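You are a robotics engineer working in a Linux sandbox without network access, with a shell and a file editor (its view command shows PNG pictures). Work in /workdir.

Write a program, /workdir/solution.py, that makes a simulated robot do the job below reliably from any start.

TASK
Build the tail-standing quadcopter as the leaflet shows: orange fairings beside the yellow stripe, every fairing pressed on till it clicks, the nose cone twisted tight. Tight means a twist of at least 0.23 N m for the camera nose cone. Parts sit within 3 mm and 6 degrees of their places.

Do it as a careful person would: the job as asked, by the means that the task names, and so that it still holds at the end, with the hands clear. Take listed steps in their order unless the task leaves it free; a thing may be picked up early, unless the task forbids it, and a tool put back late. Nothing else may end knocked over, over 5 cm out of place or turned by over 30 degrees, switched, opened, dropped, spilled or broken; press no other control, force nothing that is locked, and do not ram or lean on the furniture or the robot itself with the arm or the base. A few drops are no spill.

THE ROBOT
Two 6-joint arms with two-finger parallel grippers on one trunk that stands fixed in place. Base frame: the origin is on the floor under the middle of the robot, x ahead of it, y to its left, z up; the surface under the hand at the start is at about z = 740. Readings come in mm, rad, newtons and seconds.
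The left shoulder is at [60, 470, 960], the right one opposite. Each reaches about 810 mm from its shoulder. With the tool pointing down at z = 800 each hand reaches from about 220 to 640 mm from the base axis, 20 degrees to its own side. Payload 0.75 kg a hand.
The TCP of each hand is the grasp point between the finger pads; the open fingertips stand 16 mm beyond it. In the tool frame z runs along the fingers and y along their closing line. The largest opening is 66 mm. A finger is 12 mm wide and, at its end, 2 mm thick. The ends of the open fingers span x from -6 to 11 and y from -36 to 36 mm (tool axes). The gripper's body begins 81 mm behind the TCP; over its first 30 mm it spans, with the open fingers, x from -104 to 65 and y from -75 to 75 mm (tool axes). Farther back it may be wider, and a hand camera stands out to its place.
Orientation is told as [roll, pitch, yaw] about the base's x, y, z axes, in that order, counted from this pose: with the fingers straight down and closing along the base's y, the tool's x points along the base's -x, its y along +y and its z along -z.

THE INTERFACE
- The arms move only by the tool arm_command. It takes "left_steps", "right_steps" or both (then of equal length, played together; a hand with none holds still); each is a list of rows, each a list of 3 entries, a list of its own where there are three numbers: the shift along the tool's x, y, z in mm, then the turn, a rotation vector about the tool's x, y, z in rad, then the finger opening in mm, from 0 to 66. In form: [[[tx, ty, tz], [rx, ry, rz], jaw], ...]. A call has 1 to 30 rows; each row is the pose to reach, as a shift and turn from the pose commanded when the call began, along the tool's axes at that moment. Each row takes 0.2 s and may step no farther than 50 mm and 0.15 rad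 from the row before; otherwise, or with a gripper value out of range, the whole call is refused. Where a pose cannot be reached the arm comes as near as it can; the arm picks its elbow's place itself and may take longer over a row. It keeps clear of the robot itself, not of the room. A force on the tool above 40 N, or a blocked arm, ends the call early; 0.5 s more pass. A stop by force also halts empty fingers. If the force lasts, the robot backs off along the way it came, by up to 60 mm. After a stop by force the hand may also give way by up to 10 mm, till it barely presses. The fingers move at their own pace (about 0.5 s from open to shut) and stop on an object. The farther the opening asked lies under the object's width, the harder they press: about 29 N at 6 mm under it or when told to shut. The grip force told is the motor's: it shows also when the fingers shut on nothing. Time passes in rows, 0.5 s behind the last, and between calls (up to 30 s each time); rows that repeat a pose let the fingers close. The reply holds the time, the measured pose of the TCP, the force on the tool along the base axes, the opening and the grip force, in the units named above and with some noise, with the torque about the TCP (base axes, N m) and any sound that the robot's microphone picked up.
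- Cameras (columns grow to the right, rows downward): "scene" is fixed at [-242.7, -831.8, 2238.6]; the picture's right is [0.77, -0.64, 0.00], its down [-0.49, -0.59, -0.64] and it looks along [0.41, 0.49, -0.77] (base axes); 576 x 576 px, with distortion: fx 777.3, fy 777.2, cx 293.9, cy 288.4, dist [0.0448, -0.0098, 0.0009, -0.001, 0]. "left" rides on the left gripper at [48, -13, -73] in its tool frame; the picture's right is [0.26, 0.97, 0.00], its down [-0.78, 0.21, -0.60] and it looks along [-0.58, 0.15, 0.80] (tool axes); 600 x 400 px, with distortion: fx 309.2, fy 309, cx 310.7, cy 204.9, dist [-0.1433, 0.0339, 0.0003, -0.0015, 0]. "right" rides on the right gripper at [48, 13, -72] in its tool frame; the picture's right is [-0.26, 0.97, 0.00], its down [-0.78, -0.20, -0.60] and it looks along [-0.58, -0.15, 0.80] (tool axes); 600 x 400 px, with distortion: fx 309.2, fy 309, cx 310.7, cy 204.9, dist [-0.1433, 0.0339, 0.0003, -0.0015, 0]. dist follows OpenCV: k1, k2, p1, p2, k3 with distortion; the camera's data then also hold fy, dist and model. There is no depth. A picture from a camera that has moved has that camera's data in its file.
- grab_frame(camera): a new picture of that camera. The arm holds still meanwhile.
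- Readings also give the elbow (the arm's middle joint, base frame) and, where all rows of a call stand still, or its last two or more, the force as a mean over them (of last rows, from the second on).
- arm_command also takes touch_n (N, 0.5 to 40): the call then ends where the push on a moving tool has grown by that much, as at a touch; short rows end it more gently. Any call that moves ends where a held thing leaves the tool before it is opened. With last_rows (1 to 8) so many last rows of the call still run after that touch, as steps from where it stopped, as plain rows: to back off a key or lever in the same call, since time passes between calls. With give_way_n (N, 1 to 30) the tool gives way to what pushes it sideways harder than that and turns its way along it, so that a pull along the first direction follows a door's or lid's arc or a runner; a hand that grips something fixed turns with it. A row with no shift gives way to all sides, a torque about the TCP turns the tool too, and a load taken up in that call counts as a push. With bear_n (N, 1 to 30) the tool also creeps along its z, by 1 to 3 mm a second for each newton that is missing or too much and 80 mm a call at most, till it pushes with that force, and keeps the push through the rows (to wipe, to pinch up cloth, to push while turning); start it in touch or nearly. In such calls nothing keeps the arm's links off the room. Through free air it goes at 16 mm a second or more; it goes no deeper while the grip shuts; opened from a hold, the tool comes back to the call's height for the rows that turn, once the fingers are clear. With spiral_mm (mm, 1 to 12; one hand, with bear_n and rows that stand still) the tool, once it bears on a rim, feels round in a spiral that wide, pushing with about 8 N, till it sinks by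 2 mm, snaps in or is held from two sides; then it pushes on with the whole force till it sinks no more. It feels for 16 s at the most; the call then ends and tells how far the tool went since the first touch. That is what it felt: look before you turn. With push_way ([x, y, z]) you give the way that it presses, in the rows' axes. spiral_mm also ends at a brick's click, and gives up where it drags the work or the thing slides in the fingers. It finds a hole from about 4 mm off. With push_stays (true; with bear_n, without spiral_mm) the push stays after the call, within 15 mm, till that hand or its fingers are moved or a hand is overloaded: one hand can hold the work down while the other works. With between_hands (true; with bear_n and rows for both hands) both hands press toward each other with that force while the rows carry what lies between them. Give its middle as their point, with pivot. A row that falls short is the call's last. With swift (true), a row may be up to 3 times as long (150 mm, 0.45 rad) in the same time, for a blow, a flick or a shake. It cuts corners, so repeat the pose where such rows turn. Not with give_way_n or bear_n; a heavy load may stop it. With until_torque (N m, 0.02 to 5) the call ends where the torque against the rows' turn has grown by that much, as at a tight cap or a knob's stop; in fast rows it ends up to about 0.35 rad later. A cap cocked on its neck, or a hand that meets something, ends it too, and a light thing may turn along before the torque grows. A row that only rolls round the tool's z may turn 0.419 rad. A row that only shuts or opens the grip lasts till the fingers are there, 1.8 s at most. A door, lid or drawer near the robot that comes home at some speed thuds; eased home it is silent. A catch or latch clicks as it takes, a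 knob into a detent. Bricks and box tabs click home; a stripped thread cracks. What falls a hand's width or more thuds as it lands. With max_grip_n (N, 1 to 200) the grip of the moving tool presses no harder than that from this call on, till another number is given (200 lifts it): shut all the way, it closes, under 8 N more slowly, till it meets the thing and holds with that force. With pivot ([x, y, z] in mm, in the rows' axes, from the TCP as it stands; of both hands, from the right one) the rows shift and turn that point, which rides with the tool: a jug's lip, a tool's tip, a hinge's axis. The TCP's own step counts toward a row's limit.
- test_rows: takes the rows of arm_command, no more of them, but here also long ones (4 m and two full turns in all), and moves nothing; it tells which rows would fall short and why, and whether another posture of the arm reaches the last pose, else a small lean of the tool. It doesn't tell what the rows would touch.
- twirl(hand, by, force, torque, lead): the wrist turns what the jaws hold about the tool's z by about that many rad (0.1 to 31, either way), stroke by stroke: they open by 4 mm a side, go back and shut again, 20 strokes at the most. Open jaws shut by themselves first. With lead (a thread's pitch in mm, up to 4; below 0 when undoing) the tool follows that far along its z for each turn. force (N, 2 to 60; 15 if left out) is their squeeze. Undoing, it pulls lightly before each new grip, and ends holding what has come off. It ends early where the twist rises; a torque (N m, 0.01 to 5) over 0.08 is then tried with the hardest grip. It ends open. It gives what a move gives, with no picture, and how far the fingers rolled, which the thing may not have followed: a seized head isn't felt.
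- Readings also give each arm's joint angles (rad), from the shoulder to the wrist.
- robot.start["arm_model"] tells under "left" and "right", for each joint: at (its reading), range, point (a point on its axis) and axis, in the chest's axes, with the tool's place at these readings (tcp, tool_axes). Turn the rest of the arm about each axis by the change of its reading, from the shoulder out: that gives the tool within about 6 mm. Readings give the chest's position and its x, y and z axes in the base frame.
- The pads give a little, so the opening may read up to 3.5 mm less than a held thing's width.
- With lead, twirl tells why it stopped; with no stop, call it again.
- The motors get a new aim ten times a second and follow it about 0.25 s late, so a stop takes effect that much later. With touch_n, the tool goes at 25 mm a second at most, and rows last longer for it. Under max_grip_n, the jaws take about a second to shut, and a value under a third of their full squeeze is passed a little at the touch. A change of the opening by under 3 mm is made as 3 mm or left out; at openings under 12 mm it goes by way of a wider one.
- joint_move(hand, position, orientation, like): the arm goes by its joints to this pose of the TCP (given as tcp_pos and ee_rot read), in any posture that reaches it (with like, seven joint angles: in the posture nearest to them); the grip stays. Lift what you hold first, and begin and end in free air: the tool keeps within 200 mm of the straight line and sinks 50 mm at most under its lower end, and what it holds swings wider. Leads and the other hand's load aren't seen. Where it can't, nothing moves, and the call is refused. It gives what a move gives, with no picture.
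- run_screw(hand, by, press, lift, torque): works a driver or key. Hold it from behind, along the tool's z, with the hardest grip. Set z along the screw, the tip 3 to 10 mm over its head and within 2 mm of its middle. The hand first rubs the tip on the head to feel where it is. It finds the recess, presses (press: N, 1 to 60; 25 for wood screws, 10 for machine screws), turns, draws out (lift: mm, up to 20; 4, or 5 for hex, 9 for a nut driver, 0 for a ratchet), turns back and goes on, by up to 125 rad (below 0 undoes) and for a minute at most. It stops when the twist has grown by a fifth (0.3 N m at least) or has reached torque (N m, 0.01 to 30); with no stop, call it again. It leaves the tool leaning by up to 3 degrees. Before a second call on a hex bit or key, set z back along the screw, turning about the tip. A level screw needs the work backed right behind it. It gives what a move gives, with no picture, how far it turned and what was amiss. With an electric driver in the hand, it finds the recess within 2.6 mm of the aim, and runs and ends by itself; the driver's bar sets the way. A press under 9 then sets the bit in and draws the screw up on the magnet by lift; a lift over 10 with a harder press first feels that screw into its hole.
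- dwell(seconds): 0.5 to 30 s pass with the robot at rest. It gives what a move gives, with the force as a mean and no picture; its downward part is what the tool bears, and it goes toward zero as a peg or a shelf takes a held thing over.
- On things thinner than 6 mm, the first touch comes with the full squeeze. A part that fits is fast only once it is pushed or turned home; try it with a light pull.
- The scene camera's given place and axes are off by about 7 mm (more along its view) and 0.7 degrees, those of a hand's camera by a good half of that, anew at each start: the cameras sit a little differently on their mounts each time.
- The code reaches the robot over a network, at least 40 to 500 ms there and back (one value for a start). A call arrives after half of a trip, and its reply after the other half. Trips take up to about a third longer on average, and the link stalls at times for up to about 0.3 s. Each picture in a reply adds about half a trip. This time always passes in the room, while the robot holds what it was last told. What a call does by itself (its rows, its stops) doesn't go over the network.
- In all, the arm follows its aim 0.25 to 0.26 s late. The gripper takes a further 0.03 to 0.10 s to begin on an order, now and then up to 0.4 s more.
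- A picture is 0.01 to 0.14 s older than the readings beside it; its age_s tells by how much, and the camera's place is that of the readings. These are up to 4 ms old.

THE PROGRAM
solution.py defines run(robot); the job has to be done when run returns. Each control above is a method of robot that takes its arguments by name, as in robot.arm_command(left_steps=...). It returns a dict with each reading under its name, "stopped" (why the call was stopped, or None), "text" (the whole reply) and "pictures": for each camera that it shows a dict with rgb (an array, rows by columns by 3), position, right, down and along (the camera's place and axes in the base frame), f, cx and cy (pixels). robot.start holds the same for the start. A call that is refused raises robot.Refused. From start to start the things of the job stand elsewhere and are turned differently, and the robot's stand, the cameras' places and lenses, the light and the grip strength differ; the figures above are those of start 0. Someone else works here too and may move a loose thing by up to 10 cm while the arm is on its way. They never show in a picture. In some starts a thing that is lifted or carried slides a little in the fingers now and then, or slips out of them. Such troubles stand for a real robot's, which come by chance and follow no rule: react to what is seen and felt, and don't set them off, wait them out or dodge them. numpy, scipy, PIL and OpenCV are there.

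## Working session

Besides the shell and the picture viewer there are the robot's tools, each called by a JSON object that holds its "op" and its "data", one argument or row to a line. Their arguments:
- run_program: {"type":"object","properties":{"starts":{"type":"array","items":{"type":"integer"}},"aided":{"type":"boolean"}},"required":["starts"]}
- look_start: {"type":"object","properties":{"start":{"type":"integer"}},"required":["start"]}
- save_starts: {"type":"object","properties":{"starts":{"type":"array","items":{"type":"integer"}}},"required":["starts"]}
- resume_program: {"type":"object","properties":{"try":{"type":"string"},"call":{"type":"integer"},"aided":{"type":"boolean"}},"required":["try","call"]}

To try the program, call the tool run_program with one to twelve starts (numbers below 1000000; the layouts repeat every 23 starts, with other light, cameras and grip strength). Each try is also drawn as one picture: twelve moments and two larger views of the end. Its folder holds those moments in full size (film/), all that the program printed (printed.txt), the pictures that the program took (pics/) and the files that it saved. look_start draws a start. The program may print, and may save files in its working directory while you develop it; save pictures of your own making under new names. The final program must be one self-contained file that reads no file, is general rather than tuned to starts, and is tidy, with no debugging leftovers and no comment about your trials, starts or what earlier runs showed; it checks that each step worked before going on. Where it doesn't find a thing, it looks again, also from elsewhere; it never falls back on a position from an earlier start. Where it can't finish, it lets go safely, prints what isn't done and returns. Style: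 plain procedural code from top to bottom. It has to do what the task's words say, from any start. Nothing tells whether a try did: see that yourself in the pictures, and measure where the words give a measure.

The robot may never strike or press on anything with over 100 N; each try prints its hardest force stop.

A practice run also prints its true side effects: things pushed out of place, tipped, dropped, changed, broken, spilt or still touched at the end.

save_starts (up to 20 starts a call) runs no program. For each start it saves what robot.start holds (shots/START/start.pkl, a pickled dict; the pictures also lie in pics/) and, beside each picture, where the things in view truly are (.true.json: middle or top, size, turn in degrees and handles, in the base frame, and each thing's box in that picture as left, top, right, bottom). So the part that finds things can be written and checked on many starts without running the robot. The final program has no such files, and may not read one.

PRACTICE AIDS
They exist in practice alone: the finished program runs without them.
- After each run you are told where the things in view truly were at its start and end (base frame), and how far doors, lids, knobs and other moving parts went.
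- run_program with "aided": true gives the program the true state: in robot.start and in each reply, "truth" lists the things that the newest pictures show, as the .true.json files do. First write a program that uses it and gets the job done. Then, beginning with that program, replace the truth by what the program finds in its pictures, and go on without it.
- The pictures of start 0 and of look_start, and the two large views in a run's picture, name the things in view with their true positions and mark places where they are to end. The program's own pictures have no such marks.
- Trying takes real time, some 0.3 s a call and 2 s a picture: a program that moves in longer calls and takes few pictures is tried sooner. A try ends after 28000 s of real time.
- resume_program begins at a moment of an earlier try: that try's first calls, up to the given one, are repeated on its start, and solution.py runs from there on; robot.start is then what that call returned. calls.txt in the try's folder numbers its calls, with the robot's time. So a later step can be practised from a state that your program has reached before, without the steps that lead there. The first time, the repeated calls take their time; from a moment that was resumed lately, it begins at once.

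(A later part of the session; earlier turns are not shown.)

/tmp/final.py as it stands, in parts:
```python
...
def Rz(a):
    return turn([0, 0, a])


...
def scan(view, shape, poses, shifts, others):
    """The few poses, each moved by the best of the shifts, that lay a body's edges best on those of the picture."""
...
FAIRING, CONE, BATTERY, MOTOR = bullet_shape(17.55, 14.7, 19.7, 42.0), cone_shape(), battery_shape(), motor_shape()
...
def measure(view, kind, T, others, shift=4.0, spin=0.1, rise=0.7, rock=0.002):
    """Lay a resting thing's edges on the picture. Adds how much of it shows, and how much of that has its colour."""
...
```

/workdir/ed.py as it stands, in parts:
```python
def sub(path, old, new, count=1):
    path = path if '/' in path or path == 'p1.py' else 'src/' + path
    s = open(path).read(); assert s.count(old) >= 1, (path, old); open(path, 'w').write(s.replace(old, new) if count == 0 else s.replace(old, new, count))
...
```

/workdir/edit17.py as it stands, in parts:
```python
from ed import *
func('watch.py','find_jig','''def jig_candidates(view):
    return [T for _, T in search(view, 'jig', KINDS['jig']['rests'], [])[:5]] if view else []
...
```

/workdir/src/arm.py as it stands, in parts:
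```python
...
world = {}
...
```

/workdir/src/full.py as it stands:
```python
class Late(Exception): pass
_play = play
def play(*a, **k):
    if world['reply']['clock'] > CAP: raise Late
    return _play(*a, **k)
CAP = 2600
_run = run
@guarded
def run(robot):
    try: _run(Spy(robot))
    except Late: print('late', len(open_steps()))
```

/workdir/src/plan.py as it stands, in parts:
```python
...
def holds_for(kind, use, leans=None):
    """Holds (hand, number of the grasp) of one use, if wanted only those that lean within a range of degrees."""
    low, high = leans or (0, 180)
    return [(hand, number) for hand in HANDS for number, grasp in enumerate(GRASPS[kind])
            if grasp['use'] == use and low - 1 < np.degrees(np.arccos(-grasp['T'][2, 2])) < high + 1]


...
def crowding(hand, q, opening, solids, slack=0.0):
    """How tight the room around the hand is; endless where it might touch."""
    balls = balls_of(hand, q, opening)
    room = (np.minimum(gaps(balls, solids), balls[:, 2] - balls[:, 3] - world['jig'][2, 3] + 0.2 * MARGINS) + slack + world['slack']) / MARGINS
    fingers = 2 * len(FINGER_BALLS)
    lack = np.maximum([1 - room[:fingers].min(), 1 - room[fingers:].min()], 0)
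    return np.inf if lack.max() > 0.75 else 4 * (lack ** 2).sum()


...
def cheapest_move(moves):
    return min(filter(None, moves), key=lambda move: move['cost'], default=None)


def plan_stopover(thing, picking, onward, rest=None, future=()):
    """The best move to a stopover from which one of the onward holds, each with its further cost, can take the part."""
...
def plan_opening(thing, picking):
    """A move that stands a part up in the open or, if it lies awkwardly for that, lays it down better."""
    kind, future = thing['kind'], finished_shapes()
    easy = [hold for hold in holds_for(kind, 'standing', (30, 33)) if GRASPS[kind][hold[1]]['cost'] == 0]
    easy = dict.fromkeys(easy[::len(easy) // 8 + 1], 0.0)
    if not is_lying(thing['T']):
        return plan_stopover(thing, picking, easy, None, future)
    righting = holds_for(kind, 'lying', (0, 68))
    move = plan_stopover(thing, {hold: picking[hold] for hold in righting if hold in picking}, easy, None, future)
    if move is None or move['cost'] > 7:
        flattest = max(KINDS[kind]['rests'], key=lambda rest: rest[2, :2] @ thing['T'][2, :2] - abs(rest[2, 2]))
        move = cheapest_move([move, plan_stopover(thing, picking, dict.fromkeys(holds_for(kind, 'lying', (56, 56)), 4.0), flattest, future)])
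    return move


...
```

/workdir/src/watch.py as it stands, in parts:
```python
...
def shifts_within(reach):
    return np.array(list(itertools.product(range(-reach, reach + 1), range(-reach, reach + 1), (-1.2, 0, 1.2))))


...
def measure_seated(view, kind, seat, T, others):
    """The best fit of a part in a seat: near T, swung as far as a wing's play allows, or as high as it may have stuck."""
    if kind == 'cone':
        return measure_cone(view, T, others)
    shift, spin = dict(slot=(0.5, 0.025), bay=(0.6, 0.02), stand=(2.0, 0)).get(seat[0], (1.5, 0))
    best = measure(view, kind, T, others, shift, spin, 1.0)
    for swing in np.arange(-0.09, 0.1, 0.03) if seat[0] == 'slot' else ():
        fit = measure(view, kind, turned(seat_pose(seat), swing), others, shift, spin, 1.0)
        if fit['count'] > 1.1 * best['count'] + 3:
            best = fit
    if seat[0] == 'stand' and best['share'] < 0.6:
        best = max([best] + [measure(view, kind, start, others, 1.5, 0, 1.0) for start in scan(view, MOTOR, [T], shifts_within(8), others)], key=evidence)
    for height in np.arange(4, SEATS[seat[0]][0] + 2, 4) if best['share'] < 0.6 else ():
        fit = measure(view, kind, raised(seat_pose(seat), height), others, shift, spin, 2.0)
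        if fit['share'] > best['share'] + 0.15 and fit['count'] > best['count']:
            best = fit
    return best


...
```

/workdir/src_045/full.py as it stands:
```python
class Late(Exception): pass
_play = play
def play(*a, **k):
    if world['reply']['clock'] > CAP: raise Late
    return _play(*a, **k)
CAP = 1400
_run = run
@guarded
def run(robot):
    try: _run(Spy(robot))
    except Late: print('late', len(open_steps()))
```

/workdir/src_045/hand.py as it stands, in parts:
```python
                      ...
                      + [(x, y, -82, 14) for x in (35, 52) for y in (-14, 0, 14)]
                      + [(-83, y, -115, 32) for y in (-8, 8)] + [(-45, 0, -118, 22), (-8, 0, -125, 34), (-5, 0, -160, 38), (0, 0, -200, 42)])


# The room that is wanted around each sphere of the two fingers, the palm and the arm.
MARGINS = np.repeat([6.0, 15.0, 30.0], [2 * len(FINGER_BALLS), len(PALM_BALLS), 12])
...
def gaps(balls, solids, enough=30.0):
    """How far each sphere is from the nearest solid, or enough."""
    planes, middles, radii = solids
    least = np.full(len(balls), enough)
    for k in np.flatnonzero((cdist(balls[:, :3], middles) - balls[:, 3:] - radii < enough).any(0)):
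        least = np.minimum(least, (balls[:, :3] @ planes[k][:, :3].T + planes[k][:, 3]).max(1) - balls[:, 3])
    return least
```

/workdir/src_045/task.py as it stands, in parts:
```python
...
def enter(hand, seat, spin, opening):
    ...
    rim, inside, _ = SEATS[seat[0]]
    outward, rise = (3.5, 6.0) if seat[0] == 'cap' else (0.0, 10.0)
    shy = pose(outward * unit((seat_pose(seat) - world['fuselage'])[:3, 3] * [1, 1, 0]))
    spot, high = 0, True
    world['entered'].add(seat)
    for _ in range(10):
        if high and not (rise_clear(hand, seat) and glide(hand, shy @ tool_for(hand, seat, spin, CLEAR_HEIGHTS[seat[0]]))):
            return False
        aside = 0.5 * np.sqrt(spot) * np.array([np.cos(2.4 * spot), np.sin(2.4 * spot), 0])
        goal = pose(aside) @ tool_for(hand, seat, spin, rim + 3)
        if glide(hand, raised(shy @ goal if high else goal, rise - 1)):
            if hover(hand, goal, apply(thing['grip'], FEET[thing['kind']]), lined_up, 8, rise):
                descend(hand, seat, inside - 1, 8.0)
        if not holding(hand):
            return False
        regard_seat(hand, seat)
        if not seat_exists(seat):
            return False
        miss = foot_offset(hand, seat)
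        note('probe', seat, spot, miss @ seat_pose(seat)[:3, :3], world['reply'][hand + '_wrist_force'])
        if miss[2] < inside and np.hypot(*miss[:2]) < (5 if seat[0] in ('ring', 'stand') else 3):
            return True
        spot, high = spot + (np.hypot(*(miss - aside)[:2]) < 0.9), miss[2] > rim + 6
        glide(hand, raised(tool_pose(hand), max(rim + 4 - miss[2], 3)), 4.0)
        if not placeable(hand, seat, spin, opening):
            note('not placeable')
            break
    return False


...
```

```bash
cd /workdir; cat src/head.py; cat > edit19.py <<'E'
from ed import *
sub('task.py','''        aside = 0.5 * np.sqrt(spot) * np.array([np.cos(2.4 * spot), np.sin(2.4 * spot), 0])
''','''        aside = 0.5 * np.sqrt(int(spot)) * Rz(2.4 * int(spot))[:, 0]
''')
sub('task.py','''        spot, high = spot + (np.hypot(*(miss - aside)[:2]) < 0.9), miss[2] > rim + 6
''','''        spot += 1 if np.hypot(*(miss - aside)[:2]) < 0.9 else 0.5
        high = miss[2] > rim + 6
''')
sub('hand.py','''                      + [(-83, y, -115, 32) for y in (-8, 8)] + [(-45, 0, -118, 22), (-8, 0, -125, 34), (-5, 0, -160, 38), (0, 0, -200, 42)])


''','''                      + [(-83, y, -115, 32) for y in (-8, 8)]
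                      + [(-45, 0, -118, 22), (-8, 0, -125, 34), (-5, 0, -160, 38), (0, 0, -200, 42)])
''')
sub('plan.py','''    room = (np.minimum(gaps(balls, solids), balls[:, 2] - balls[:, 3] - world['jig'][2, 3] + 0.2 * MARGINS) + slack + world['slack']) / MARGINS
''','''    over_table = balls[:, 2] - balls[:, 3] - world['jig'][2, 3] + 0.2 * MARGINS
    room = (np.minimum(gaps(balls, solids), over_table) + slack + world['slack']) / MARGINS
''')
sub('plan.py','''        move = cheapest_move([move, plan_stopover(thing, picking, dict.fromkeys(holds_for(kind, 'lying', (56, 56)), 4.0), flattest, future)])
''','''        onward = dict.fromkeys(holds_for(kind, 'lying', (56, 56)), 4.0)
        move = cheapest_move([move, plan_stopover(thing, picking, onward, flattest, future)])
''')
sub('watch.py','''        best = max([best] + [measure(view, kind, start, others, 1.5, 0, 1.0) for start in scan(view, MOTOR, [T], shifts_within(8), others)], key=evidence)
''','''        starts = scan(view, MOTOR, [T], shifts_within(8), others)
        best = max([best] + [measure(view, kind, start, others, 1.5, 0, 1.0) for start in starts], key=evidence)
''')
E
python3 edit19.py; for r in 046_start220 046_start222; do ./nt.sh $r 170 | grep -v -e hover -e twist -e '^[0-9]* held' -e seated -e fuselage -e gripped -e 'ring off' -e drawn -e press -e release -e 'heard: snap' -e ' CP ' -e 'fitted.*True True' -e 'lens' | cut -c1-110; echo; done
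```

```text
import itertools

import cv2
import numpy as np
from scipy.spatial import ConvexHull
from scipy.spatial.distance import cdist
from scipy.spatial.transform import Rotation

51 stripe [125.0 -160.0 -70.0 -160.0]
52 MOVE wing left (table,350,120,30,z1.0) 2.91 0.00 [449.9 156.4 739.8]
56 gone wing [449.3 157.2 740.4] 1.93
56 not sighted wing
58 MOVE wing left (table,350,120,30,z1.0) 2.86 0.00 [383.3 372.2 741.5]
60 found left wing [402.5 227.6 740.4] [0.00 -0.00 1.0] 1.18 0.62
78 MOVE wing right (slot,0) 0.30 38.00 [350.5 120.5 739.7]
104 probe (slot,0) 0 [1.0 -0.8 56.1] [1.9 4.0 4.0]
114 MOVE wing left (slot,3) 1.46 38.00 [590.5 140.9 740.4]
136 probe (slot,3) 0 [0.8 0.05 56.8] [0.3 -1.8 3.6]
146 MOVE wing left (table,515,180,60,z1.0) 2.77 0.00 [397.7 222.7 741.2]
167 MOVE wing left (slot,1) 0.19 20.00 [515.0 180.1 740.0]
188 probe (slot,1) 0 [-0.7 0.18 55.5] [1.8 -1.0 3.2]
199 MOVE wing left (table,295,-60,-60,z1.0) 2.61 10.00 [377.0 229.0 740.3]
219 MOVE wing right (slot,2) 0.09 20.00 [294.7 -59.3 740.7]
239 probe (slot,2) 0 [-1.1 0.03 56.5] [1.9 1.7 4.3]
249 MOVE motor right (ring,2) 3.34 12.00 [441.6 -214.2 778.6]
271 probe (ring,2) 0 [-0.5 0.20 16.0] [1.0 1.5 3.1]
284 MOVE motor left (ring,0) 0.79 51.00 [460.0 -69.5 817.4]
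305 probe (ring,0) 0 [0.09 0.3 17.1] [3.3 -1.2 3.4]
311 MOVE motor right (ring,3) 0.62 33.00 [456.7 -266.0 778.6]
331 probe (ring,3) 0 [0.5 -1.2 16.4] [-3.7 -0.8 1.9]
337 MOVE motor right (ring,1) 0.62 33.00 [488.0 -370.6 778.8]
360 probe (ring,1) 0 [-1.2 -4.7 24.9] [4.4 7.6 7.2]
367 probe (ring,1) 0 [-0.01 0.4 15.8] [1.5 2.2 3.2]
373 MOVE motor right (ring,2) 0.03 12.00 [472.0 -318.6 778.7]
396 probe (ring,2) 0 [-0.7 0.08 16.3] [0.10 0.6 2.7]
402 MOVE white right (table,295,-180,0,z1.0) 3.81 12.00 [475.7 -137.8 740.5]
421 MOVE white left (cap,0) 1.28 51.00 [295.4 -181.2 740.5]
444 probe (cap,0) 0 [-1.7 -0.07 4.8] [0.3 -0.20 7.8]
450 probe (cap,0) 0 [0.8 0.05 1.3] [-9.4 3.3 4.7]
461 MOVE white right (cap,3) 1.98 56.00 [653.1 -374.2 740.5]
477 probe (cap,3) 0 [1.1 -0.4 2.0] [10.2 4.3 0.8]
489 MOVE orange right (cap,1) 1.58 46.00 [560.7 -303.1 740.4]
509 probe (cap,1) 0 [-0.9 0.3 2.3] [0.8 3.0 3.3]
520 MOVE orange right (cap,2) 0.03 12.00 [574.8 -175.1 740.2]
544 probe (cap,2) 0 [-1.5 0.7 2.2] [0.7 1.5 4.3]
553 MOVE battery right (bay,0) 0.23 33.00 [644.7 -159.0 739.6]
572 probe (bay,0) 0 [0.5 0.4 50.8] [4.3 3.4 3.0]
581 MOVE cone right (nose,0) 0.23 33.00 [635.6 -286.3 739.9]
604 probe (nose,0) 0 [-0.12 -0.01 2.3] [7.2 6.2 7.7]
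643 stroke left 0.23 14.89 131.17 True
660 stroke right 0.85 -2.61 131.03 True
692 stroke right 0.00 49.66 132.80 True
717 stroke right 0.00 109.26 133.95 True
719 MOVE cone right (nose,0) 0.23 33.00 [523.9 -4.9 874.1]
735 probe (nose,0) 0 [-0.18 0.18 2.7] [-1.6 -0.8 4.8]
773 stroke right 0.22 14.09 131.08 True
796 stroke left 0.78 -10.61 130.53 True

24 gone leaflet [667.2 100.8 741.0] 0.32
24 found right leaflet [696.9 120.2 740.4] [0.00 0.00 1.0] 1.30 0.69
24 found right white [656.3 -113.2 740.8] [0.00 -0.00 1.0] 1.45 0.70
51 stripe [182.1 -160.0 -40.0 -160.0]
52 MOVE battery right (table,295,60,30,z1.0) 0.23 24.00 [646.5 -171.1 740.3]
73 MOVE white right (table,570,-480,0,z1.0) 0.40 33.00 [658.3 -119.6 741.1]
92 MOVE orange right (table,295,-60,0,z1.0) 10.45 42.00 [643.7 -48.9 738.8]
110 gone orange [295.0 -60.0 740.6] 1.32
110 found right orange [317.1 -73.3 774.3] [0.6 -0.3 -0.7] 1.70 0.98
110 MOVE orange right (table,390,-455,-60,z-0.1) 4.29 105.00 [317.1 -73.3 774.3]
129 MOVE orange right (table,570,-300,0,z1.0) 1.44 56.00 [396.2 -452.5 761.3]
150 MOVE wing right (slot,0) 1.86 45.00 [399.1 127.1 741.1]
172 probe (slot,0) 0 [-0.8 -0.08 55.5] [2.1 3.5 4.1]
183 MOVE wing left (slot,3) 0.85 38.00 [438.4 213.1 740.6]
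202 probe (slot,3) 0 [-0.6 -0.03 56.4] [2.3 -2.4 3.3]
212 MOVE wing left (table,460,180,60,z1.0) 2.74 0.00 [397.9 319.3 741.0]
234 MOVE wing left (slot,1) 0.22 20.00 [459.7 182.0 740.8]
257 probe (slot,1) 0 [0.21 -0.4 56.1] [1.1 -2.1 3.7]
267 MOVE wing left (table,350,0,-120,z1.0) 2.64 0.00 [423.8 419.4 741.0]
287 MOVE wing right (slot,2) 0.09 20.00 [349.4 0.4 741.2]
307 probe (slot,2) 0 [-0.9 -0.01 55.9] [1.9 1.9 2.9]
317 MOVE motor left (ring,0) 0.37 40.00 [342.8 -190.7 777.1]
337 probe (ring,0) 0 [0.4 -1.2 22.8] [1.5 -0.10 6.7]
342 probe (ring,0) 0 [1.0 2.1 14.6] [4.2 -2.5 2.8]
355 MOVE motor right (ring,3) 0.90 33.00 [440.1 -318.0 778.6]
371 probe (ring,3) 0 [0.24 -1.0 19.0] [-15.1 -8.4 1.1]
381 probe (ring,3) 0 [0.5 -0.5 17.5] [2.8 1.8 4.3]
387 MOVE motor right (ring,1) 0.95 33.00 [407.1 -275.3 778.6]
407 probe (ring,1) 0 [0.5 1.7 14.0] [-1.1 -0.9 1.5]
414 MOVE motor right (ring,2) 0.03 12.00 [373.2 -231.9 778.5]
433 probe (ring,2) 0 [-0.8 0.4 16.9] [1.1 1.4 3.0]
445 MOVE white right (table,405,-120,0,z1.0) 5.44 12.00 [644.2 -359.2 741.0]
465 MOVE white left (cap,0) 2.31 51.00 [404.3 -121.5 740.9]
486 probe (cap,0) 0 [-0.4 -0.4 1.1] [-9.1 3.9 2.3]
497 MOVE white right (cap,3) 1.47 51.00 [571.3 -480.4 740.9]
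520 probe (cap,3) 0 [0.8 -0.07 1.4] [-1.4 -0.4 3.5]
531 MOVE orange right (table,295,-60,0,z1.0) 2.56 12.00 [579.6 -220.3 739.1]
553 MOVE orange left (cap,1) 0.03 12.00 [294.3 -61.1 740.9]
575 probe (cap,1) 0 [1.0 0.8 0.8] [-1.0 0.6 3.9]
584 MOVE orange right (cap,2) 0.03 12.00 [571.4 -300.9 739.5]
602 probe (cap,2) 0 [3.9 1.4 17.6] [-3.7 -4.2 12.1]
603 not placeable
604 set aside (table,460,-180,0,z1.0) 0.64
614 MOVE orange right (cap,2) 0.62 24.00 [460.4 -181.0 741.0]
634 probe (cap,2) 0 [1.2 -0.25 1.5] [0.20 -0.3 7.7]
643 MOVE battery right (bay,0) 0.23 33.00 [295.6 62.0 737.2]
662 probe (bay,0) 0 [0.8 0.07 49.6] [1.9 3.3 3.0]
670 MOVE cone right (nose,0) 0.33 40.00 [693.1 -257.2 740.5]
672 replan cone [0.6 -0.6 0.01 0.00 -0.00 0.5] 0.47
674 MOVE cone right (nose,0) 0.73 33.00 [693.7 -257.8 740.5]
694 probe (nose,0) 0 [-0.07 -0.05 2.7] [6.8 6.3 6.0]
733 stroke left 0.22 14.37 131.31 True
751 stroke right 1.25 -2.78 130.92 True
```

```bash
cd /workdir; cat > /tmp/doc.txt <<'E'
"""Build the tail-standing quadcopter: wings, motors, fairings, battery and nose cone, in the leaflet's order.

Things are found by colour and measured by laying the edges of their known shapes on the pictures. The jig serves as
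the target from which each arm's errors are learned. Every move is planned on the shapes for reach and room, and is
checked by sight, sound or feel before the next one. Lengths are in mm, angles in rad, and a pose T is a 4 x 4 matrix.
"""
E
cat /tmp/doc.txt src/head.py > /tmp/h.py; mv /tmp/h.py src/head.py; ./mk.sh dbg.py full.py; python3 lint.py | grep -v "unused local"; python3 fin.py /tmp/final.py; wc /tmp/final.py; cp -r src src_048
```

```text
unused: ['D', 'checkpoint', 'finger_shape', 'os', 'restore', 'sys', 'tag', 'truth']
unused top set()
lines 2536 longest 139 over 140: 0
  2536  15527 118380 /tmp/final.py
```

{"op": "run_program", "data": {
  "starts": [232,233,234,235,236,237,238,239,240,247]
}}

```text
start 232: the program ran to its end; ended at 1283 s after 662 calls; force stops 0; side effects: none; picture: runs/048_start232/film.png
truly, at the start (base frame, mm): wing middle [558.0, 116.0, 772.0], turned 1.0 degrees; wing motor middle [366.0, -72.0, 771.0], turned 15.0 degrees; wing middle [553.0, 206.0, 772.0], turned 18.0 degrees; wing motor middle [380.0, -124.0, 771.0], turned 15.0 degrees; wing middle [455.0, 301.0, 772.0], turned -3.0 degrees; wing motor middle [394.0, -176.0, 771.0], turned 15.0 degrees; wing middle [653.0, 295.0, 772.0], turned 30.0 degrees; wing motor middle [408.0, -228.0, 771.0], turned 15.0 degrees; blue battery middle [652.0, -194.0, 777.0], turned -31.0 degrees; white fairing middle [512.0, -179.0, 761.0], turned -35.0 degrees; white fairing middle [487.0, -312.0, 761.0], turned 13.0 degrees; orange fairing middle [610.0, -89.0, 761.0], turned -12.0 degrees; orange fairing middle [507.0, -242.0, 761.0], turned 9.0 degrees; camera nose cone middle [698.0, -263.0, 778.0], turned -80.0 degrees; motor stand middle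 [387.0, -150.0, 759.0], turned -75.0 degrees; striped fuselage middle [525.0, 0.0, 812.0], turned -90.0 degrees
truly, at the end (base frame, mm): wing middle [481.0, -44.0, 838.0], turned -135.0 degrees; wing middle [481.0, 45.0, 838.0], turned 135.0 degrees; wing motor middle [589.0, 63.0, 811.0], turned 36.0 degrees; wing middle [570.0, 44.0, 838.0], turned 44.0 degrees; wing motor middle [462.0, 64.0, 811.0], turned 54.0 degrees; wing middle [570.0, -44.0, 838.0], turned -44.0 degrees; wing motor middle [462.0, -63.0, 811.0], turned -45.0 degrees; white fairing middle [589.0, 63.0, 839.0], turned 143.0 degrees; white fairing middle [589.0, -63.0, 839.0], turned -12.0 degrees; orange fairing middle [462.0, -64.0, 839.0], turned -148.0 degrees; orange fairing middle [462.0, 64.0, 839.0], turned -117.0 degrees; camera nose cone middle [525.0, 0.0, 909.0], turned -91.0 degrees
The quadcopter is built.
real 1744 {'joint_move': 2, 'arm_command': 1407, 'grab_frame': 206, 'dwell': 21}
MB 155 cpu 94

start 233: the program ran to its end; ended at 1441 s after 682 calls; force stops 0; side effects: none; picture: runs/048_start233/film.png
truly, at the start (base frame, mm): wing middle [493.0, 62.0, 772.0], turned 19.0 degrees; wing motor middle [502.0, -246.0, 771.0], turned -3.0 degrees; wing middle [552.0, 133.0, 772.0], turned 7.0 degrees; wing motor middle [499.0, -300.0, 771.0], turned -3.0 degrees; wing middle [543.0, 201.0, 772.0], turned 6.0 degrees; wing motor middle [496.0, -354.0, 771.0], turned -3.0 degrees; wing middle [536.0, 310.0, 772.0], turned 7.0 degrees; wing motor middle [494.0, -408.0, 771.0], turned -3.0 degrees; blue battery middle [670.0, -306.0, 777.0], turned -26.0 degrees; white fairing middle [642.0, -232.0, 761.0], turned 27.0 degrees; white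 fairing middle [604.0, -479.0, 761.0], turned -29.0 degrees; orange fairing middle [594.0, -291.0, 761.0], turned 6.0 degrees; orange fairing middle [637.0, -405.0, 761.0], turned -1.0 degrees; camera nose cone middle [742.0, -315.0, 778.0], turned -84.0 degrees; striped fuselage middle [525.0, -100.0, 812.0], turned -90.0 degrees; motor stand middle [498.0, -327.0, 759.0], turned -93.0 degrees
truly, at the end (base frame, mm): wing middle [569.0, -56.0, 838.0], turned 45.0 degrees; wing motor middle [589.0, -36.0, 811.0], turned -128.0 degrees; wing middle [570.0, -144.0, 838.0], turned -44.0 degrees; wing middle [481.0, -144.0, 838.0], turned -135.0 degrees; wing middle [481.0, -56.0, 838.0], turned 135.0 degrees; white fairing middle [589.0, -163.0, 839.0], turned -6.0 degrees; white fairing middle [588.0, -36.0, 839.0], turned -174.0 degrees; orange fairing middle [462.0, -36.0, 839.0], turned 33.0 degrees; orange fairing middle [461.0, -163.0, 839.0], turned -76.0 degrees; camera nose cone middle [525.0, -100.0, 909.0], turned -90.0 degrees
The quadcopter is built.
real 1858 {'joint_move': 2, 'arm_command': 1528, 'grab_frame': 223, 'dwell': 23}
MB 154 cpu 72

start 234: the program ran to its end; ended at 1325 s after 638 calls; force stops 0; side effects: none; picture: runs/048_start234/film.png
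truly, at the start (base frame, mm): wing middle [468.0, 154.0, 772.0], turned -32.0 degrees; wing motor middle [382.0, -145.0, 771.0], turned 11.0 degrees; wing middle [546.0, 243.0, 772.0], turned 7.0 degrees; wing motor middle [393.0, -198.0, 771.0], turned 11.0 degrees; wing middle [514.0, 309.0, 772.0], turned -4.0 degrees; wing motor middle [403.0, -251.0, 771.0], turned 11.0 degrees; wing middle [519.0, 402.0, 772.0], turned 7.0 degrees; wing motor middle [414.0, -304.0, 771.0], turned 11.0 degrees; blue battery middle [633.0, -116.0, 777.0], turned -31.0 degrees; white fairing middle [624.0, -238.0, 761.0], turned -10.0 degrees; white fairing middle [692.0, -352.0, 761.0], turned 18.0 degrees; orange fairing middle [541.0, -186.0, 761.0], turned -6.0 degrees; orange fairing middle [568.0, -260.0, 761.0], turned 4.0 degrees; camera nose cone middle [722.0, -230.0, 778.0], turned -85.0 degrees; motor stand middle [398.0, -225.0, 759.0], turned -79.0 degrees; striped fuselage middle [525.0, 0.0, 812.0], turned -90.0 degrees
truly, at the end (base frame, mm): wing middle [570.0, 44.0, 838.0], turned 45.0 degrees; wing motor middle [589.0, 63.0, 811.0], turned 23.0 degrees; wing middle [570.0, -44.0, 838.0], turned -44.0 degrees; wing middle [481.0, 45.0, 838.0], turned 134.0 degrees; wing middle [480.0, -44.0, 838.0], turned -135.0 degrees; white fairing middle [589.0, 63.0, 839.0], turned 100.0 degrees; white fairing middle [589.0, -63.0, 839.0], turned 45.0 degrees; orange fairing middle [461.0, -63.0, 839.0], turned -67.0 degrees; orange fairing middle [463.0, 64.0, 839.0], turned -106.0 degrees; camera nose cone middle [525.0, 0.0, 909.0], turned -91.0 degrees
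The quadcopter is built.
real 1789 {'joint_move': 2, 'arm_command': 1434, 'grab_frame': 234, 'dwell': 25}
MB 156 cpu 81

start 235: the program ran to its end; ended at 1329 s after 688 calls; force stops 0; side effects: none; picture: runs/048_start235/film.png
truly, at the start (base frame, mm): wing middle [620.0, 151.0, 772.0], turned -18.0 degrees; wing motor middle [348.0, -184.0, 771.0], turned 29.0 degrees; wing middle [609.0, 235.0, 772.0], turned 4.0 degrees; wing motor middle [374.0, -232.0, 771.0], turned 29.0 degrees; wing middle [501.0, 263.0, 772.0], turned 11.0 degrees; wing motor middle [401.0, -279.0, 771.0], turned 29.0 degrees; wing middle [538.0, 354.0, 772.0], turned 2.0 degrees; wing motor middle [427.0, -326.0, 771.0], turned 29.0 degrees; blue battery middle [682.0, -186.0, 777.0], turned -64.0 degrees; white fairing middle [522.0, -156.0, 761.0], turned -19.0 degrees; white fairing middle [634.0, -365.0, 761.0], turned 27.0 degrees; orange fairing middle [618.0, -174.0, 761.0], turned -27.0 degrees; orange fairing middle [584.0, -258.0, 761.0], turned 24.0 degrees; camera nose cone middle [692.0, -262.0, 778.0], turned -86.0 degrees; motor stand middle [388.0, -255.0, 759.0], turned -61.0 degrees; striped fuselage middle [525.0, 0.0, 812.0], turned -90.0 degrees
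truly, at the end (base frame, mm): wing middle [481.0, -45.0, 838.0], turned -134.0 degrees; wing motor middle [588.0, 63.0, 811.0], turned 27.0 degrees; wing middle [481.0, 44.0, 838.0], turned 136.0 degrees; wing motor middle [461.0, 63.0, 811.0], turned 41.0 degrees; wing middle [569.0, -44.0, 838.0], turned -45.0 degrees; wing motor middle [462.0, -64.0, 811.0], turned -26.0 degrees; wing middle [569.0, 44.0, 838.0], turned 45.0 degrees; white fairing middle [589.0, -64.0, 839.0], turned -15.0 degrees; white fairing middle [589.0, 64.0, 839.0], turned 162.0 degrees; orange fairing middle [461.0, 63.0, 839.0], turned -18.0 degrees; orange fairing middle [462.0, -64.0, 839.0], turned -28.0 degrees; camera nose cone middle [525.0, 0.0, 909.0], turned -90.0 degrees; motor stand middle [387.0, -255.0, 759.0], turned -61.0 degrees
The quadcopter is built.
real 1817 {'joint_move': 2, 'arm_command': 1464, 'grab_frame': 220, 'dwell': 23}
MB 155 cpu 96

start 236: the program ran to its end; ended at 1453 s after 774 calls; force stops 0; side effects: none; picture: runs/048_start236/film.png
truly, at the start (base frame, mm): wing middle [440.0, 158.0, 772.0], turned -28.0 degrees; wing motor middle [366.0, -152.0, 771.0], turned 20.0 degrees; wing middle [437.0, 233.0, 772.0], turned -1.0 degrees; wing motor middle [384.0, -202.0, 771.0], turned 20.0 degrees; wing middle [554.0, 243.0, 772.0], turned -9.0 degrees; wing motor middle [403.0, -253.0, 771.0], turned 20.0 degrees; wing middle [543.0, 391.0, 772.0], turned 28.0 degrees; wing motor middle [422.0, -304.0, 771.0], turned 20.0 degrees; blue battery middle [680.0, -55.0, 777.0], turned -67.0 degrees; white fairing middle [569.0, -222.0, 761.0], turned 29.0 degrees; white fairing middle [500.0, -263.0, 761.0], turned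 -18.0 degrees; orange fairing middle [633.0, -112.0, 761.0], turned 31.0 degrees; orange fairing middle [585.0, -321.0, 761.0], turned 37.0 degrees; camera nose cone middle [678.0, -189.0, 778.0], turned -73.0 degrees; striped fuselage middle [525.0, 0.0, 812.0], turned -90.0 degrees; motor stand middle [394.0, -228.0, 759.0], turned -70.0 degrees
truly, at the end (base frame, mm): wing middle [480.0, -44.0, 838.0], turned -135.0 degrees; wing motor middle [588.0, 63.0, 811.0], turned 28.0 degrees; wing middle [570.0, -44.0, 838.0], turned -43.0 degrees; wing middle [481.0, 45.0, 838.0], turned 134.0 degrees; wing middle [569.0, 44.0, 838.0], turned 45.0 degrees; white fairing middle [590.0, -62.0, 839.0], turned 163.0 degrees; white fairing middle [588.0, 63.0, 839.0], turned -26.0 degrees; orange fairing middle [461.0, -63.0, 839.0], turned 1.0 degrees; orange fairing middle [462.0, 65.0, 839.0], turned 108.0 degrees; camera nose cone middle [525.0, 0.0, 909.0], turned -90.0 degrees
The quadcopter is built.
real 1944 {'joint_move': 1, 'arm_command': 1587, 'grab_frame': 229, 'dwell': 21}
MB 156 cpu 95

start 237: the program ran to its end; ended at 1201 s after 654 calls; force stops 0; side effects: none; picture: runs/048_start237/film.png
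truly, at the start (base frame, mm): wing middle [568.0, 129.0, 772.0], turned -24.0 degrees; wing motor middle [452.0, -129.0, 771.0], turned -22.0 degrees; wing middle [428.0, 209.0, 772.0], turned -9.0 degrees; wing motor middle [432.0, -179.0, 771.0], turned -22.0 degrees; wing middle [430.0, 287.0, 772.0], turned 19.0 degrees; wing motor middle [412.0, -229.0, 771.0], turned -22.0 degrees; wing middle [599.0, 374.0, 772.0], turned -7.0 degrees; wing motor middle [391.0, -279.0, 771.0], turned -22.0 degrees; blue battery middle [662.0, -153.0, 777.0], turned -15.0 degrees; white fairing middle [528.0, -246.0, 761.0], turned -4.0 degrees; white fairing middle [498.0, -364.0, 761.0], turned -8.0 degrees; orange fairing middle [574.0, -153.0, 761.0], turned -2.0 degrees; orange fairing middle [536.0, -302.0, 761.0], turned 15.0 degrees; camera nose cone middle [649.0, -291.0, 778.0], turned -70.0 degrees; motor stand middle [422.0, -204.0, 759.0], turned -112.0 degrees; striped fuselage middle [525.0, 0.0, 812.0], turned -90.0 degrees
truly, at the end (base frame, mm): wing middle [481.0, -44.0, 838.0], turned -134.0 degrees; wing motor middle [588.0, 63.0, 811.0], turned -68.0 degrees; wing middle [570.0, -44.0, 838.0], turned -44.0 degrees; wing middle [569.0, 44.0, 838.0], turned 45.0 degrees; wing middle [481.0, 44.0, 838.0], turned 135.0 degrees; white fairing middle [589.0, 63.0, 839.0], turned 43.0 degrees; white fairing middle [589.0, -63.0, 839.0], turned -20.0 degrees; orange fairing middle [461.0, 64.0, 839.0], turned -91.0 degrees; orange fairing middle [462.0, -64.0, 839.0], turned 112.0 degrees; camera nose cone middle [525.0, 0.0, 909.0], turned -93.0 degrees
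The quadcopter is built.
real 1641 {'joint_move': 1, 'arm_command': 1310, 'grab_frame': 199, 'dwell': 21}
MB 155 cpu 101

start 238: the program ran to its end; ended at 1178 s after 646 calls; force stops 0; side effects: none; picture: runs/048_start238/film.png
truly, at the start (base frame, mm): wing middle [437.0, 128.0, 772.0], turned -13.0 degrees; wing motor middle [417.0, -146.0, 771.0], turned -2.0 degrees; wing middle [521.0, 229.0, 772.0], turned -21.0 degrees; wing motor middle [415.0, -200.0, 771.0], turned -2.0 degrees; wing middle [446.0, 296.0, 772.0], turned 2.0 degrees; wing motor middle [413.0, -254.0, 771.0], turned -2.0 degrees; wing middle [526.0, 404.0, 772.0], turned -10.0 degrees; wing motor middle [411.0, -308.0, 771.0], turned -2.0 degrees; blue battery middle [641.0, -121.0, 777.0], turned -55.0 degrees; white fairing middle [605.0, -233.0, 761.0], turned -13.0 degrees; white fairing middle [584.0, -405.0, 761.0], turned -28.0 degrees; orange fairing middle [511.0, -179.0, 761.0], turned 30.0 degrees; orange fairing middle [601.0, -327.0, 761.0], turned -30.0 degrees; camera nose cone middle [738.0, -232.0, 778.0], turned -129.0 degrees; motor stand middle [414.0, -227.0, 759.0], turned -92.0 degrees; striped fuselage middle [525.0, 0.0, 812.0], turned -90.0 degrees
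truly, at the end (base frame, mm): wing middle [569.0, -44.0, 838.0], turned -45.0 degrees; wing motor middle [589.0, 63.0, 811.0], turned -29.0 degrees; wing middle [480.0, 44.0, 838.0], turned 135.0 degrees; wing middle [569.0, 44.0, 838.0], turned 45.0 degrees; wing middle [480.0, -44.0, 838.0], turned -135.0 degrees; white fairing middle [588.0, -64.0, 839.0], turned 22.0 degrees; white fairing middle [589.0, 63.0, 839.0], turned 28.0 degrees; orange fairing middle [461.0, -63.0, 839.0], turned -53.0 degrees; orange fairing middle [461.0, 63.0, 839.0], turned -127.0 degrees; camera nose cone middle [525.0, 0.0, 909.0], turned -94.0 degrees
The quadcopter is built.
real 1653 {'joint_move': 1, 'arm_command': 1303, 'grab_frame': 228, 'dwell': 23}
MB 155 cpu 85

start 239: the program ran to its end; ended at 1380 s after 675 calls; force stops 0; side effects: none; picture: runs/048_start239/film.png
truly, at the start (base frame, mm): wing middle [547.0, 124.0, 772.0], turned -3.0 degrees; wing motor middle [347.0, -91.0, 771.0], turned 18.0 degrees; wing middle [634.0, 211.0, 772.0], turned -13.0 degrees; wing motor middle [363.0, -142.0, 771.0], turned 18.0 degrees; wing middle [554.0, 297.0, 772.0], turned 14.0 degrees; wing motor middle [380.0, -194.0, 771.0], turned 18.0 degrees; wing middle [516.0, 413.0, 772.0], turned 26.0 degrees; wing motor middle [396.0, -245.0, 771.0], turned 18.0 degrees; blue battery middle [685.0, -176.0, 777.0], turned -63.0 degrees; white fairing middle [470.0, -224.0, 761.0], turned 1.0 degrees; white fairing middle [590.0, -372.0, 761.0], turned 9.0 degrees; orange fairing middle [645.0, -105.0, 761.0], turned 7.0 degrees; orange fairing middle [540.0, -293.0, 761.0], turned 15.0 degrees; camera nose cone middle [683.0, -249.0, 778.0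], turned -107.0 degrees; striped fuselage middle [525.0, 0.0, 812.0], turned -90.0 degrees; motor stand middle [371.0, -168.0, 759.0], turned -72.0 degrees
truly, at the end (base frame, mm): wing middle [569.0, -44.0, 838.0], turned -45.0 degrees; wing middle [481.0, -44.0, 838.0], turned -135.0 degrees; wing motor middle [589.0, 63.0, 811.0], turned 40.0 degrees; wing middle [570.0, 44.0, 838.0], turned 45.0 degrees; wing middle [482.0, 45.0, 838.0], turned 134.0 degrees; white fairing middle [589.0, 64.0, 839.0], turned 149.0 degrees; white fairing middle [589.0, -64.0, 839.0], turned 4.0 degrees; orange fairing middle [461.0, -63.0, 839.0], turned -28.0 degrees; orange fairing middle [462.0, 64.0, 839.0], turned -105.0 degrees; camera nose cone middle [525.0, 0.0, 909.0], turned -91.0 degrees
The quadcopter is built.
real 1875 {'joint_move': 2, 'arm_command': 1520, 'grab_frame': 224, 'dwell': 20}
MB 155 cpu 95

start 240: the program ran to its end; ended at 1584 s after 833 calls; force stops 0; side effects: none; picture: runs/048_start240/film.png
truly, at the start (base frame, mm): wing middle [599.0, 149.0, 772.0], turned 15.0 degrees; wing motor middle [427.0, -219.0, 771.0], turned -18.0 degrees; wing middle [429.0, 264.0, 772.0], turned -26.0 degrees; wing motor middle [410.0, -271.0, 771.0], turned -18.0 degrees; wing middle [612.0, 235.0, 772.0], turned 34.0 degrees; wing motor middle [394.0, -322.0, 771.0], turned -18.0 degrees; wing middle [541.0, 383.0, 772.0], turned -10.0 degrees; wing motor middle [377.0, -374.0, 771.0], turned -18.0 degrees; blue battery middle [704.0, -122.0, 777.0], turned -55.0 degrees; white fairing middle [512.0, -146.0, 761.0], turned 29.0 degrees; white fairing middle [512.0, -258.0, 761.0], turned -14.0 degrees; orange fairing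 middle [576.0, -147.0, 761.0], turned -14.0 degrees; orange fairing middle [585.0, -248.0, 761.0], turned 22.0 degrees; camera nose cone middle [713.0, -216.0, 778.0], turned -93.0 degrees; motor stand middle [402.0, -296.0, 759.0], turned -108.0 degrees; striped fuselage middle [525.0, 0.0, 812.0], turned -90.0 degrees
truly, at the end (base frame, mm): wing middle [569.0, -45.0, 838.0], turned -46.0 degrees; wing motor middle [589.0, 63.0, 811.0], turned -161.0 degrees; wing middle [480.0, 44.0, 838.0], turned 136.0 degrees; wing middle [481.0, -44.0, 838.0], turned -135.0 degrees; wing middle [569.0, 44.0, 838.0], turned 45.0 degrees; white fairing middle [589.0, 63.0, 839.0], turned 51.0 degrees; white fairing middle [588.0, -64.0, 839.0], turned -42.0 degrees; orange fairing middle [461.0, -63.0, 839.0], turned 35.0 degrees; orange fairing middle [461.0, 63.0, 839.0], turned -79.0 degrees; camera nose cone middle [525.0, 0.0, 909.0], turned -90.0 degrees
The quadcopter is built.
real 2071 {'joint_move': 1, 'arm_command': 1731, 'grab_frame': 218, 'dwell': 21}
MB 157 cpu 94

start 247: the program ran to its end; ended at 1215 s after 615 calls; force stops 0; side effects: none; picture: runs/048_start247/film.png
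truly, at the start (base frame, mm): wing middle [490.0, 37.0, 772.0], turned 20.0 degrees; wing motor middle [385.0, -225.0, 771.0], turned 15.0 degrees; wing middle [528.0, 130.0, 772.0], turned -6.0 degrees; wing motor middle [399.0, -277.0, 771.0], turned 15.0 degrees; wing middle [420.0, 188.0, 772.0], turned -33.0 degrees; wing motor middle [413.0, -329.0, 771.0], turned 15.0 degrees; wing middle [472.0, 291.0, 772.0], turned -5.0 degrees; wing motor middle [427.0, -381.0, 771.0], turned 15.0 degrees; blue battery middle [666.0, -274.0, 777.0], turned -57.0 degrees; white fairing middle [660.0, -210.0, 761.0], turned -25.0 degrees; white fairing middle [635.0, -376.0, 761.0], turned 29.0 degrees; orange fairing middle [600.0, -277.0, 761.0], turned -23.0 degrees; orange fairing middle [529.0, -429.0, 761.0], turned 18.0 degrees; camera nose cone middle [756.0, -320.0, 778.0], turned -62.0 degrees; striped fuselage middle [525.0, -100.0, 812.0], turned -90.0 degrees; motor stand middle [406.0, -303.0, 759.0], turned -75.0 degrees
truly, at the end (base frame, mm): wing middle [570.0, -56.0, 838.0], turned 44.0 degrees; wing motor middle [589.0, -38.0, 811.0], turned -8.0 degrees; wing middle [481.0, -55.0, 838.0], turned 134.0 degrees; wing middle [481.0, -145.0, 838.0], turned -134.0 degrees; wing middle [569.0, -144.0, 838.0], turned -44.0 degrees; white fairing middle [590.0, -37.0, 839.0], turned 139.0 degrees; white fairing middle [589.0, -163.0, 839.0], turned 78.0 degrees; orange fairing middle [462.0, -36.0, 839.0], turned 14.0 degrees; orange fairing middle [462.0, -164.0, 839.0], turned -23.0 degrees; camera nose cone middle [525.0, -100.0, 909.0], turned -90.0 degrees
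The quadcopter is built.
real 1642 {'joint_move': 2, 'arm_command': 1314, 'grab_frame': 215, 'dwell': 22}
MB 156 cpu 75
```

```bash
cd /workdir; for r in runs/048_*; do echo "== $r moves $(grep -c MOVE $r/notes.txt) probes $(grep -c probe $r/notes.txt) strokes $(grep -c stroke $r/notes.txt)"; grep -e LOST -e 'gone' -e 'set aside' -e 'not ' -e 'no station' -e 'held up' -e '!!' -e reconsid -e COCKED -e 'fitted.*False' -e replan $r/notes.txt | grep -v -e 'heard: snap' -e 'gone leaflet' | cut -c1-150; grep -e stroke $r/notes.txt | cut -c1-60 | tr '\n' '|'; grep lens $r/notes.txt | tail -1; grep press $r/notes.txt | grep snap | awk '{printf "%s ", $3}'; echo; done
```

```text
== runs/048_start232 moves 19 probes 17 strokes 2
27 gone stand [393.9 -144.8 740.6] 0.59
27 gone battery [660.8 -186.1 739.8] 0.40
27 gone white [494.1 -305.6 740.3] 0.36
27 gone cone [706.9 -254.6 739.6] 0.27
31 gone white [470.7 -319.8 740.5] 0.88
639 stroke left 0.30 14.22 131.65 True|658 stroke left 0.73 -8.51 131.56 True|660 lens True 0.50 0.91
18 18 18 12 
== runs/048_start233 moves 18 probes 21 strokes 2
261 not placeable
262 set aside (ring,1) 0.57
662 stroke right 0.23 14.86 131.69 True|678 stroke right 0.79 -2.14 131.04 True|681 lens True -0.08 0.91
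28 12 23 12 
== runs/048_start234 moves 19 probes 18 strokes 2
169 gone wing [471.5 397.6 740.4] 2.06
169 not sighted wing
610 stroke right 0.31 14.73 131.84 True|635 stroke left 0.80 -14.02 130.60 True|637 lens True 0.13 0.91
23 18 18 18 
== runs/048_start235 moves 19 probes 19 strokes 2
231 gone wing [579.6 164.3 741.3] 1.75
231 not sighted wing
587 held up [3.4 2.9 45.5] 5.69
589 held up [3.0 2.8 39.2] 6.62
591 held up [3.3 2.8 35.1] 8.40
603 held up [0.08 -0.5 31.2] 4.80
665 stroke right 0.26 15.15 131.44 True|685 stroke left 0.73 -6.83 130.37 True|687 lens True 0.49 0.91
23 18 18 18 
== runs/048_start236 moves 21 probes 27 strokes 2
56 replan battery [-4.5 1.5 -1.0 -0.00 0.00 -0.4] inf
231 set aside (table,350,0,-120,z1.0) 1.50
753 stroke right 0.25 14.05 131.50 True|769 stroke right 0.79 -3.21 131.45 True|773 lens True 0.86 0.90
18 18 18 12 
== runs/048_start237 moves 20 probes 18 strokes 2
415 reconsidered white [-0.4 14.2 19.0 1.3 -1.3 1.2]
415 replan white [-0.3 13.7 19.0 1.3 -1.3 1.2] inf
419 reconsidered white [-0.17 -14.3 -11.1 -1.1 1.1 -1.2]
419 replan white [0.16 -13.4 -18.8 -1.3 1.3 -1.2] inf
631 stroke right 0.26 14.70 131.95 True|649 stroke right 1.00 -2.33 131.26 True|653 lens True -3.62 0.93
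18 23 18 18 
== runs/048_start238 moves 21 probes 14 strokes 2
308 !! stopped in row 5 (right hand): the held thing left the tool; the commanded pose is now the measured one 
308 LOST motor [413.5 -261.8 826.1]
537 held up [-0.4 0.4 33.6] 5.97
539 held up [-0.18 0.6 28.5] 7.92
548 replan cone [0.14 0.3 0.3 0.00 0.00 -0.7] inf
624 stroke right 0.27 14.22 132.23 True|642 stroke right 0.91 -3.01 131.42 True|645 lens True -3.84 0.93
18 18 18 12 
== runs/048_start239 moves 18 probes 22 strokes 2
49 gone wing [482.0 421.1 740.0] 0.63
578 replan cone [-0.3 -0.21 0.19 0.00 0.00 -0.3] inf
651 stroke right 0.30 13.95 132.17 True|672 stroke left 0.84 -10.25 130.69 True|674 lens True -0.63 0.91
23 18 23 18 
== runs/048_start240 moves 20 probes 30 strokes 2
49 gone battery [709.0 -120.4 739.4] 0.35
705 set aside (table,350,120,30,z1.0) 1.26
738 held up [1.1 0.6 31.6] 5.72
810 stroke right 0.32 14.84 131.49 True|828 stroke right 0.78 -2.13 131.32 True|832 lens True -0.22 0.91
18 18 18 12 
== runs/048_start247 moves 19 probes 17 strokes 2
536 replan cone [0.03 0.4 0.4 -0.00 0.00 0.5] inf
594 stroke right 0.28 14.30 131.55 True|611 stroke right 0.86 -2.62 131.13 True|614 lens True 0.43 0.91
23 18 12 12 
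```

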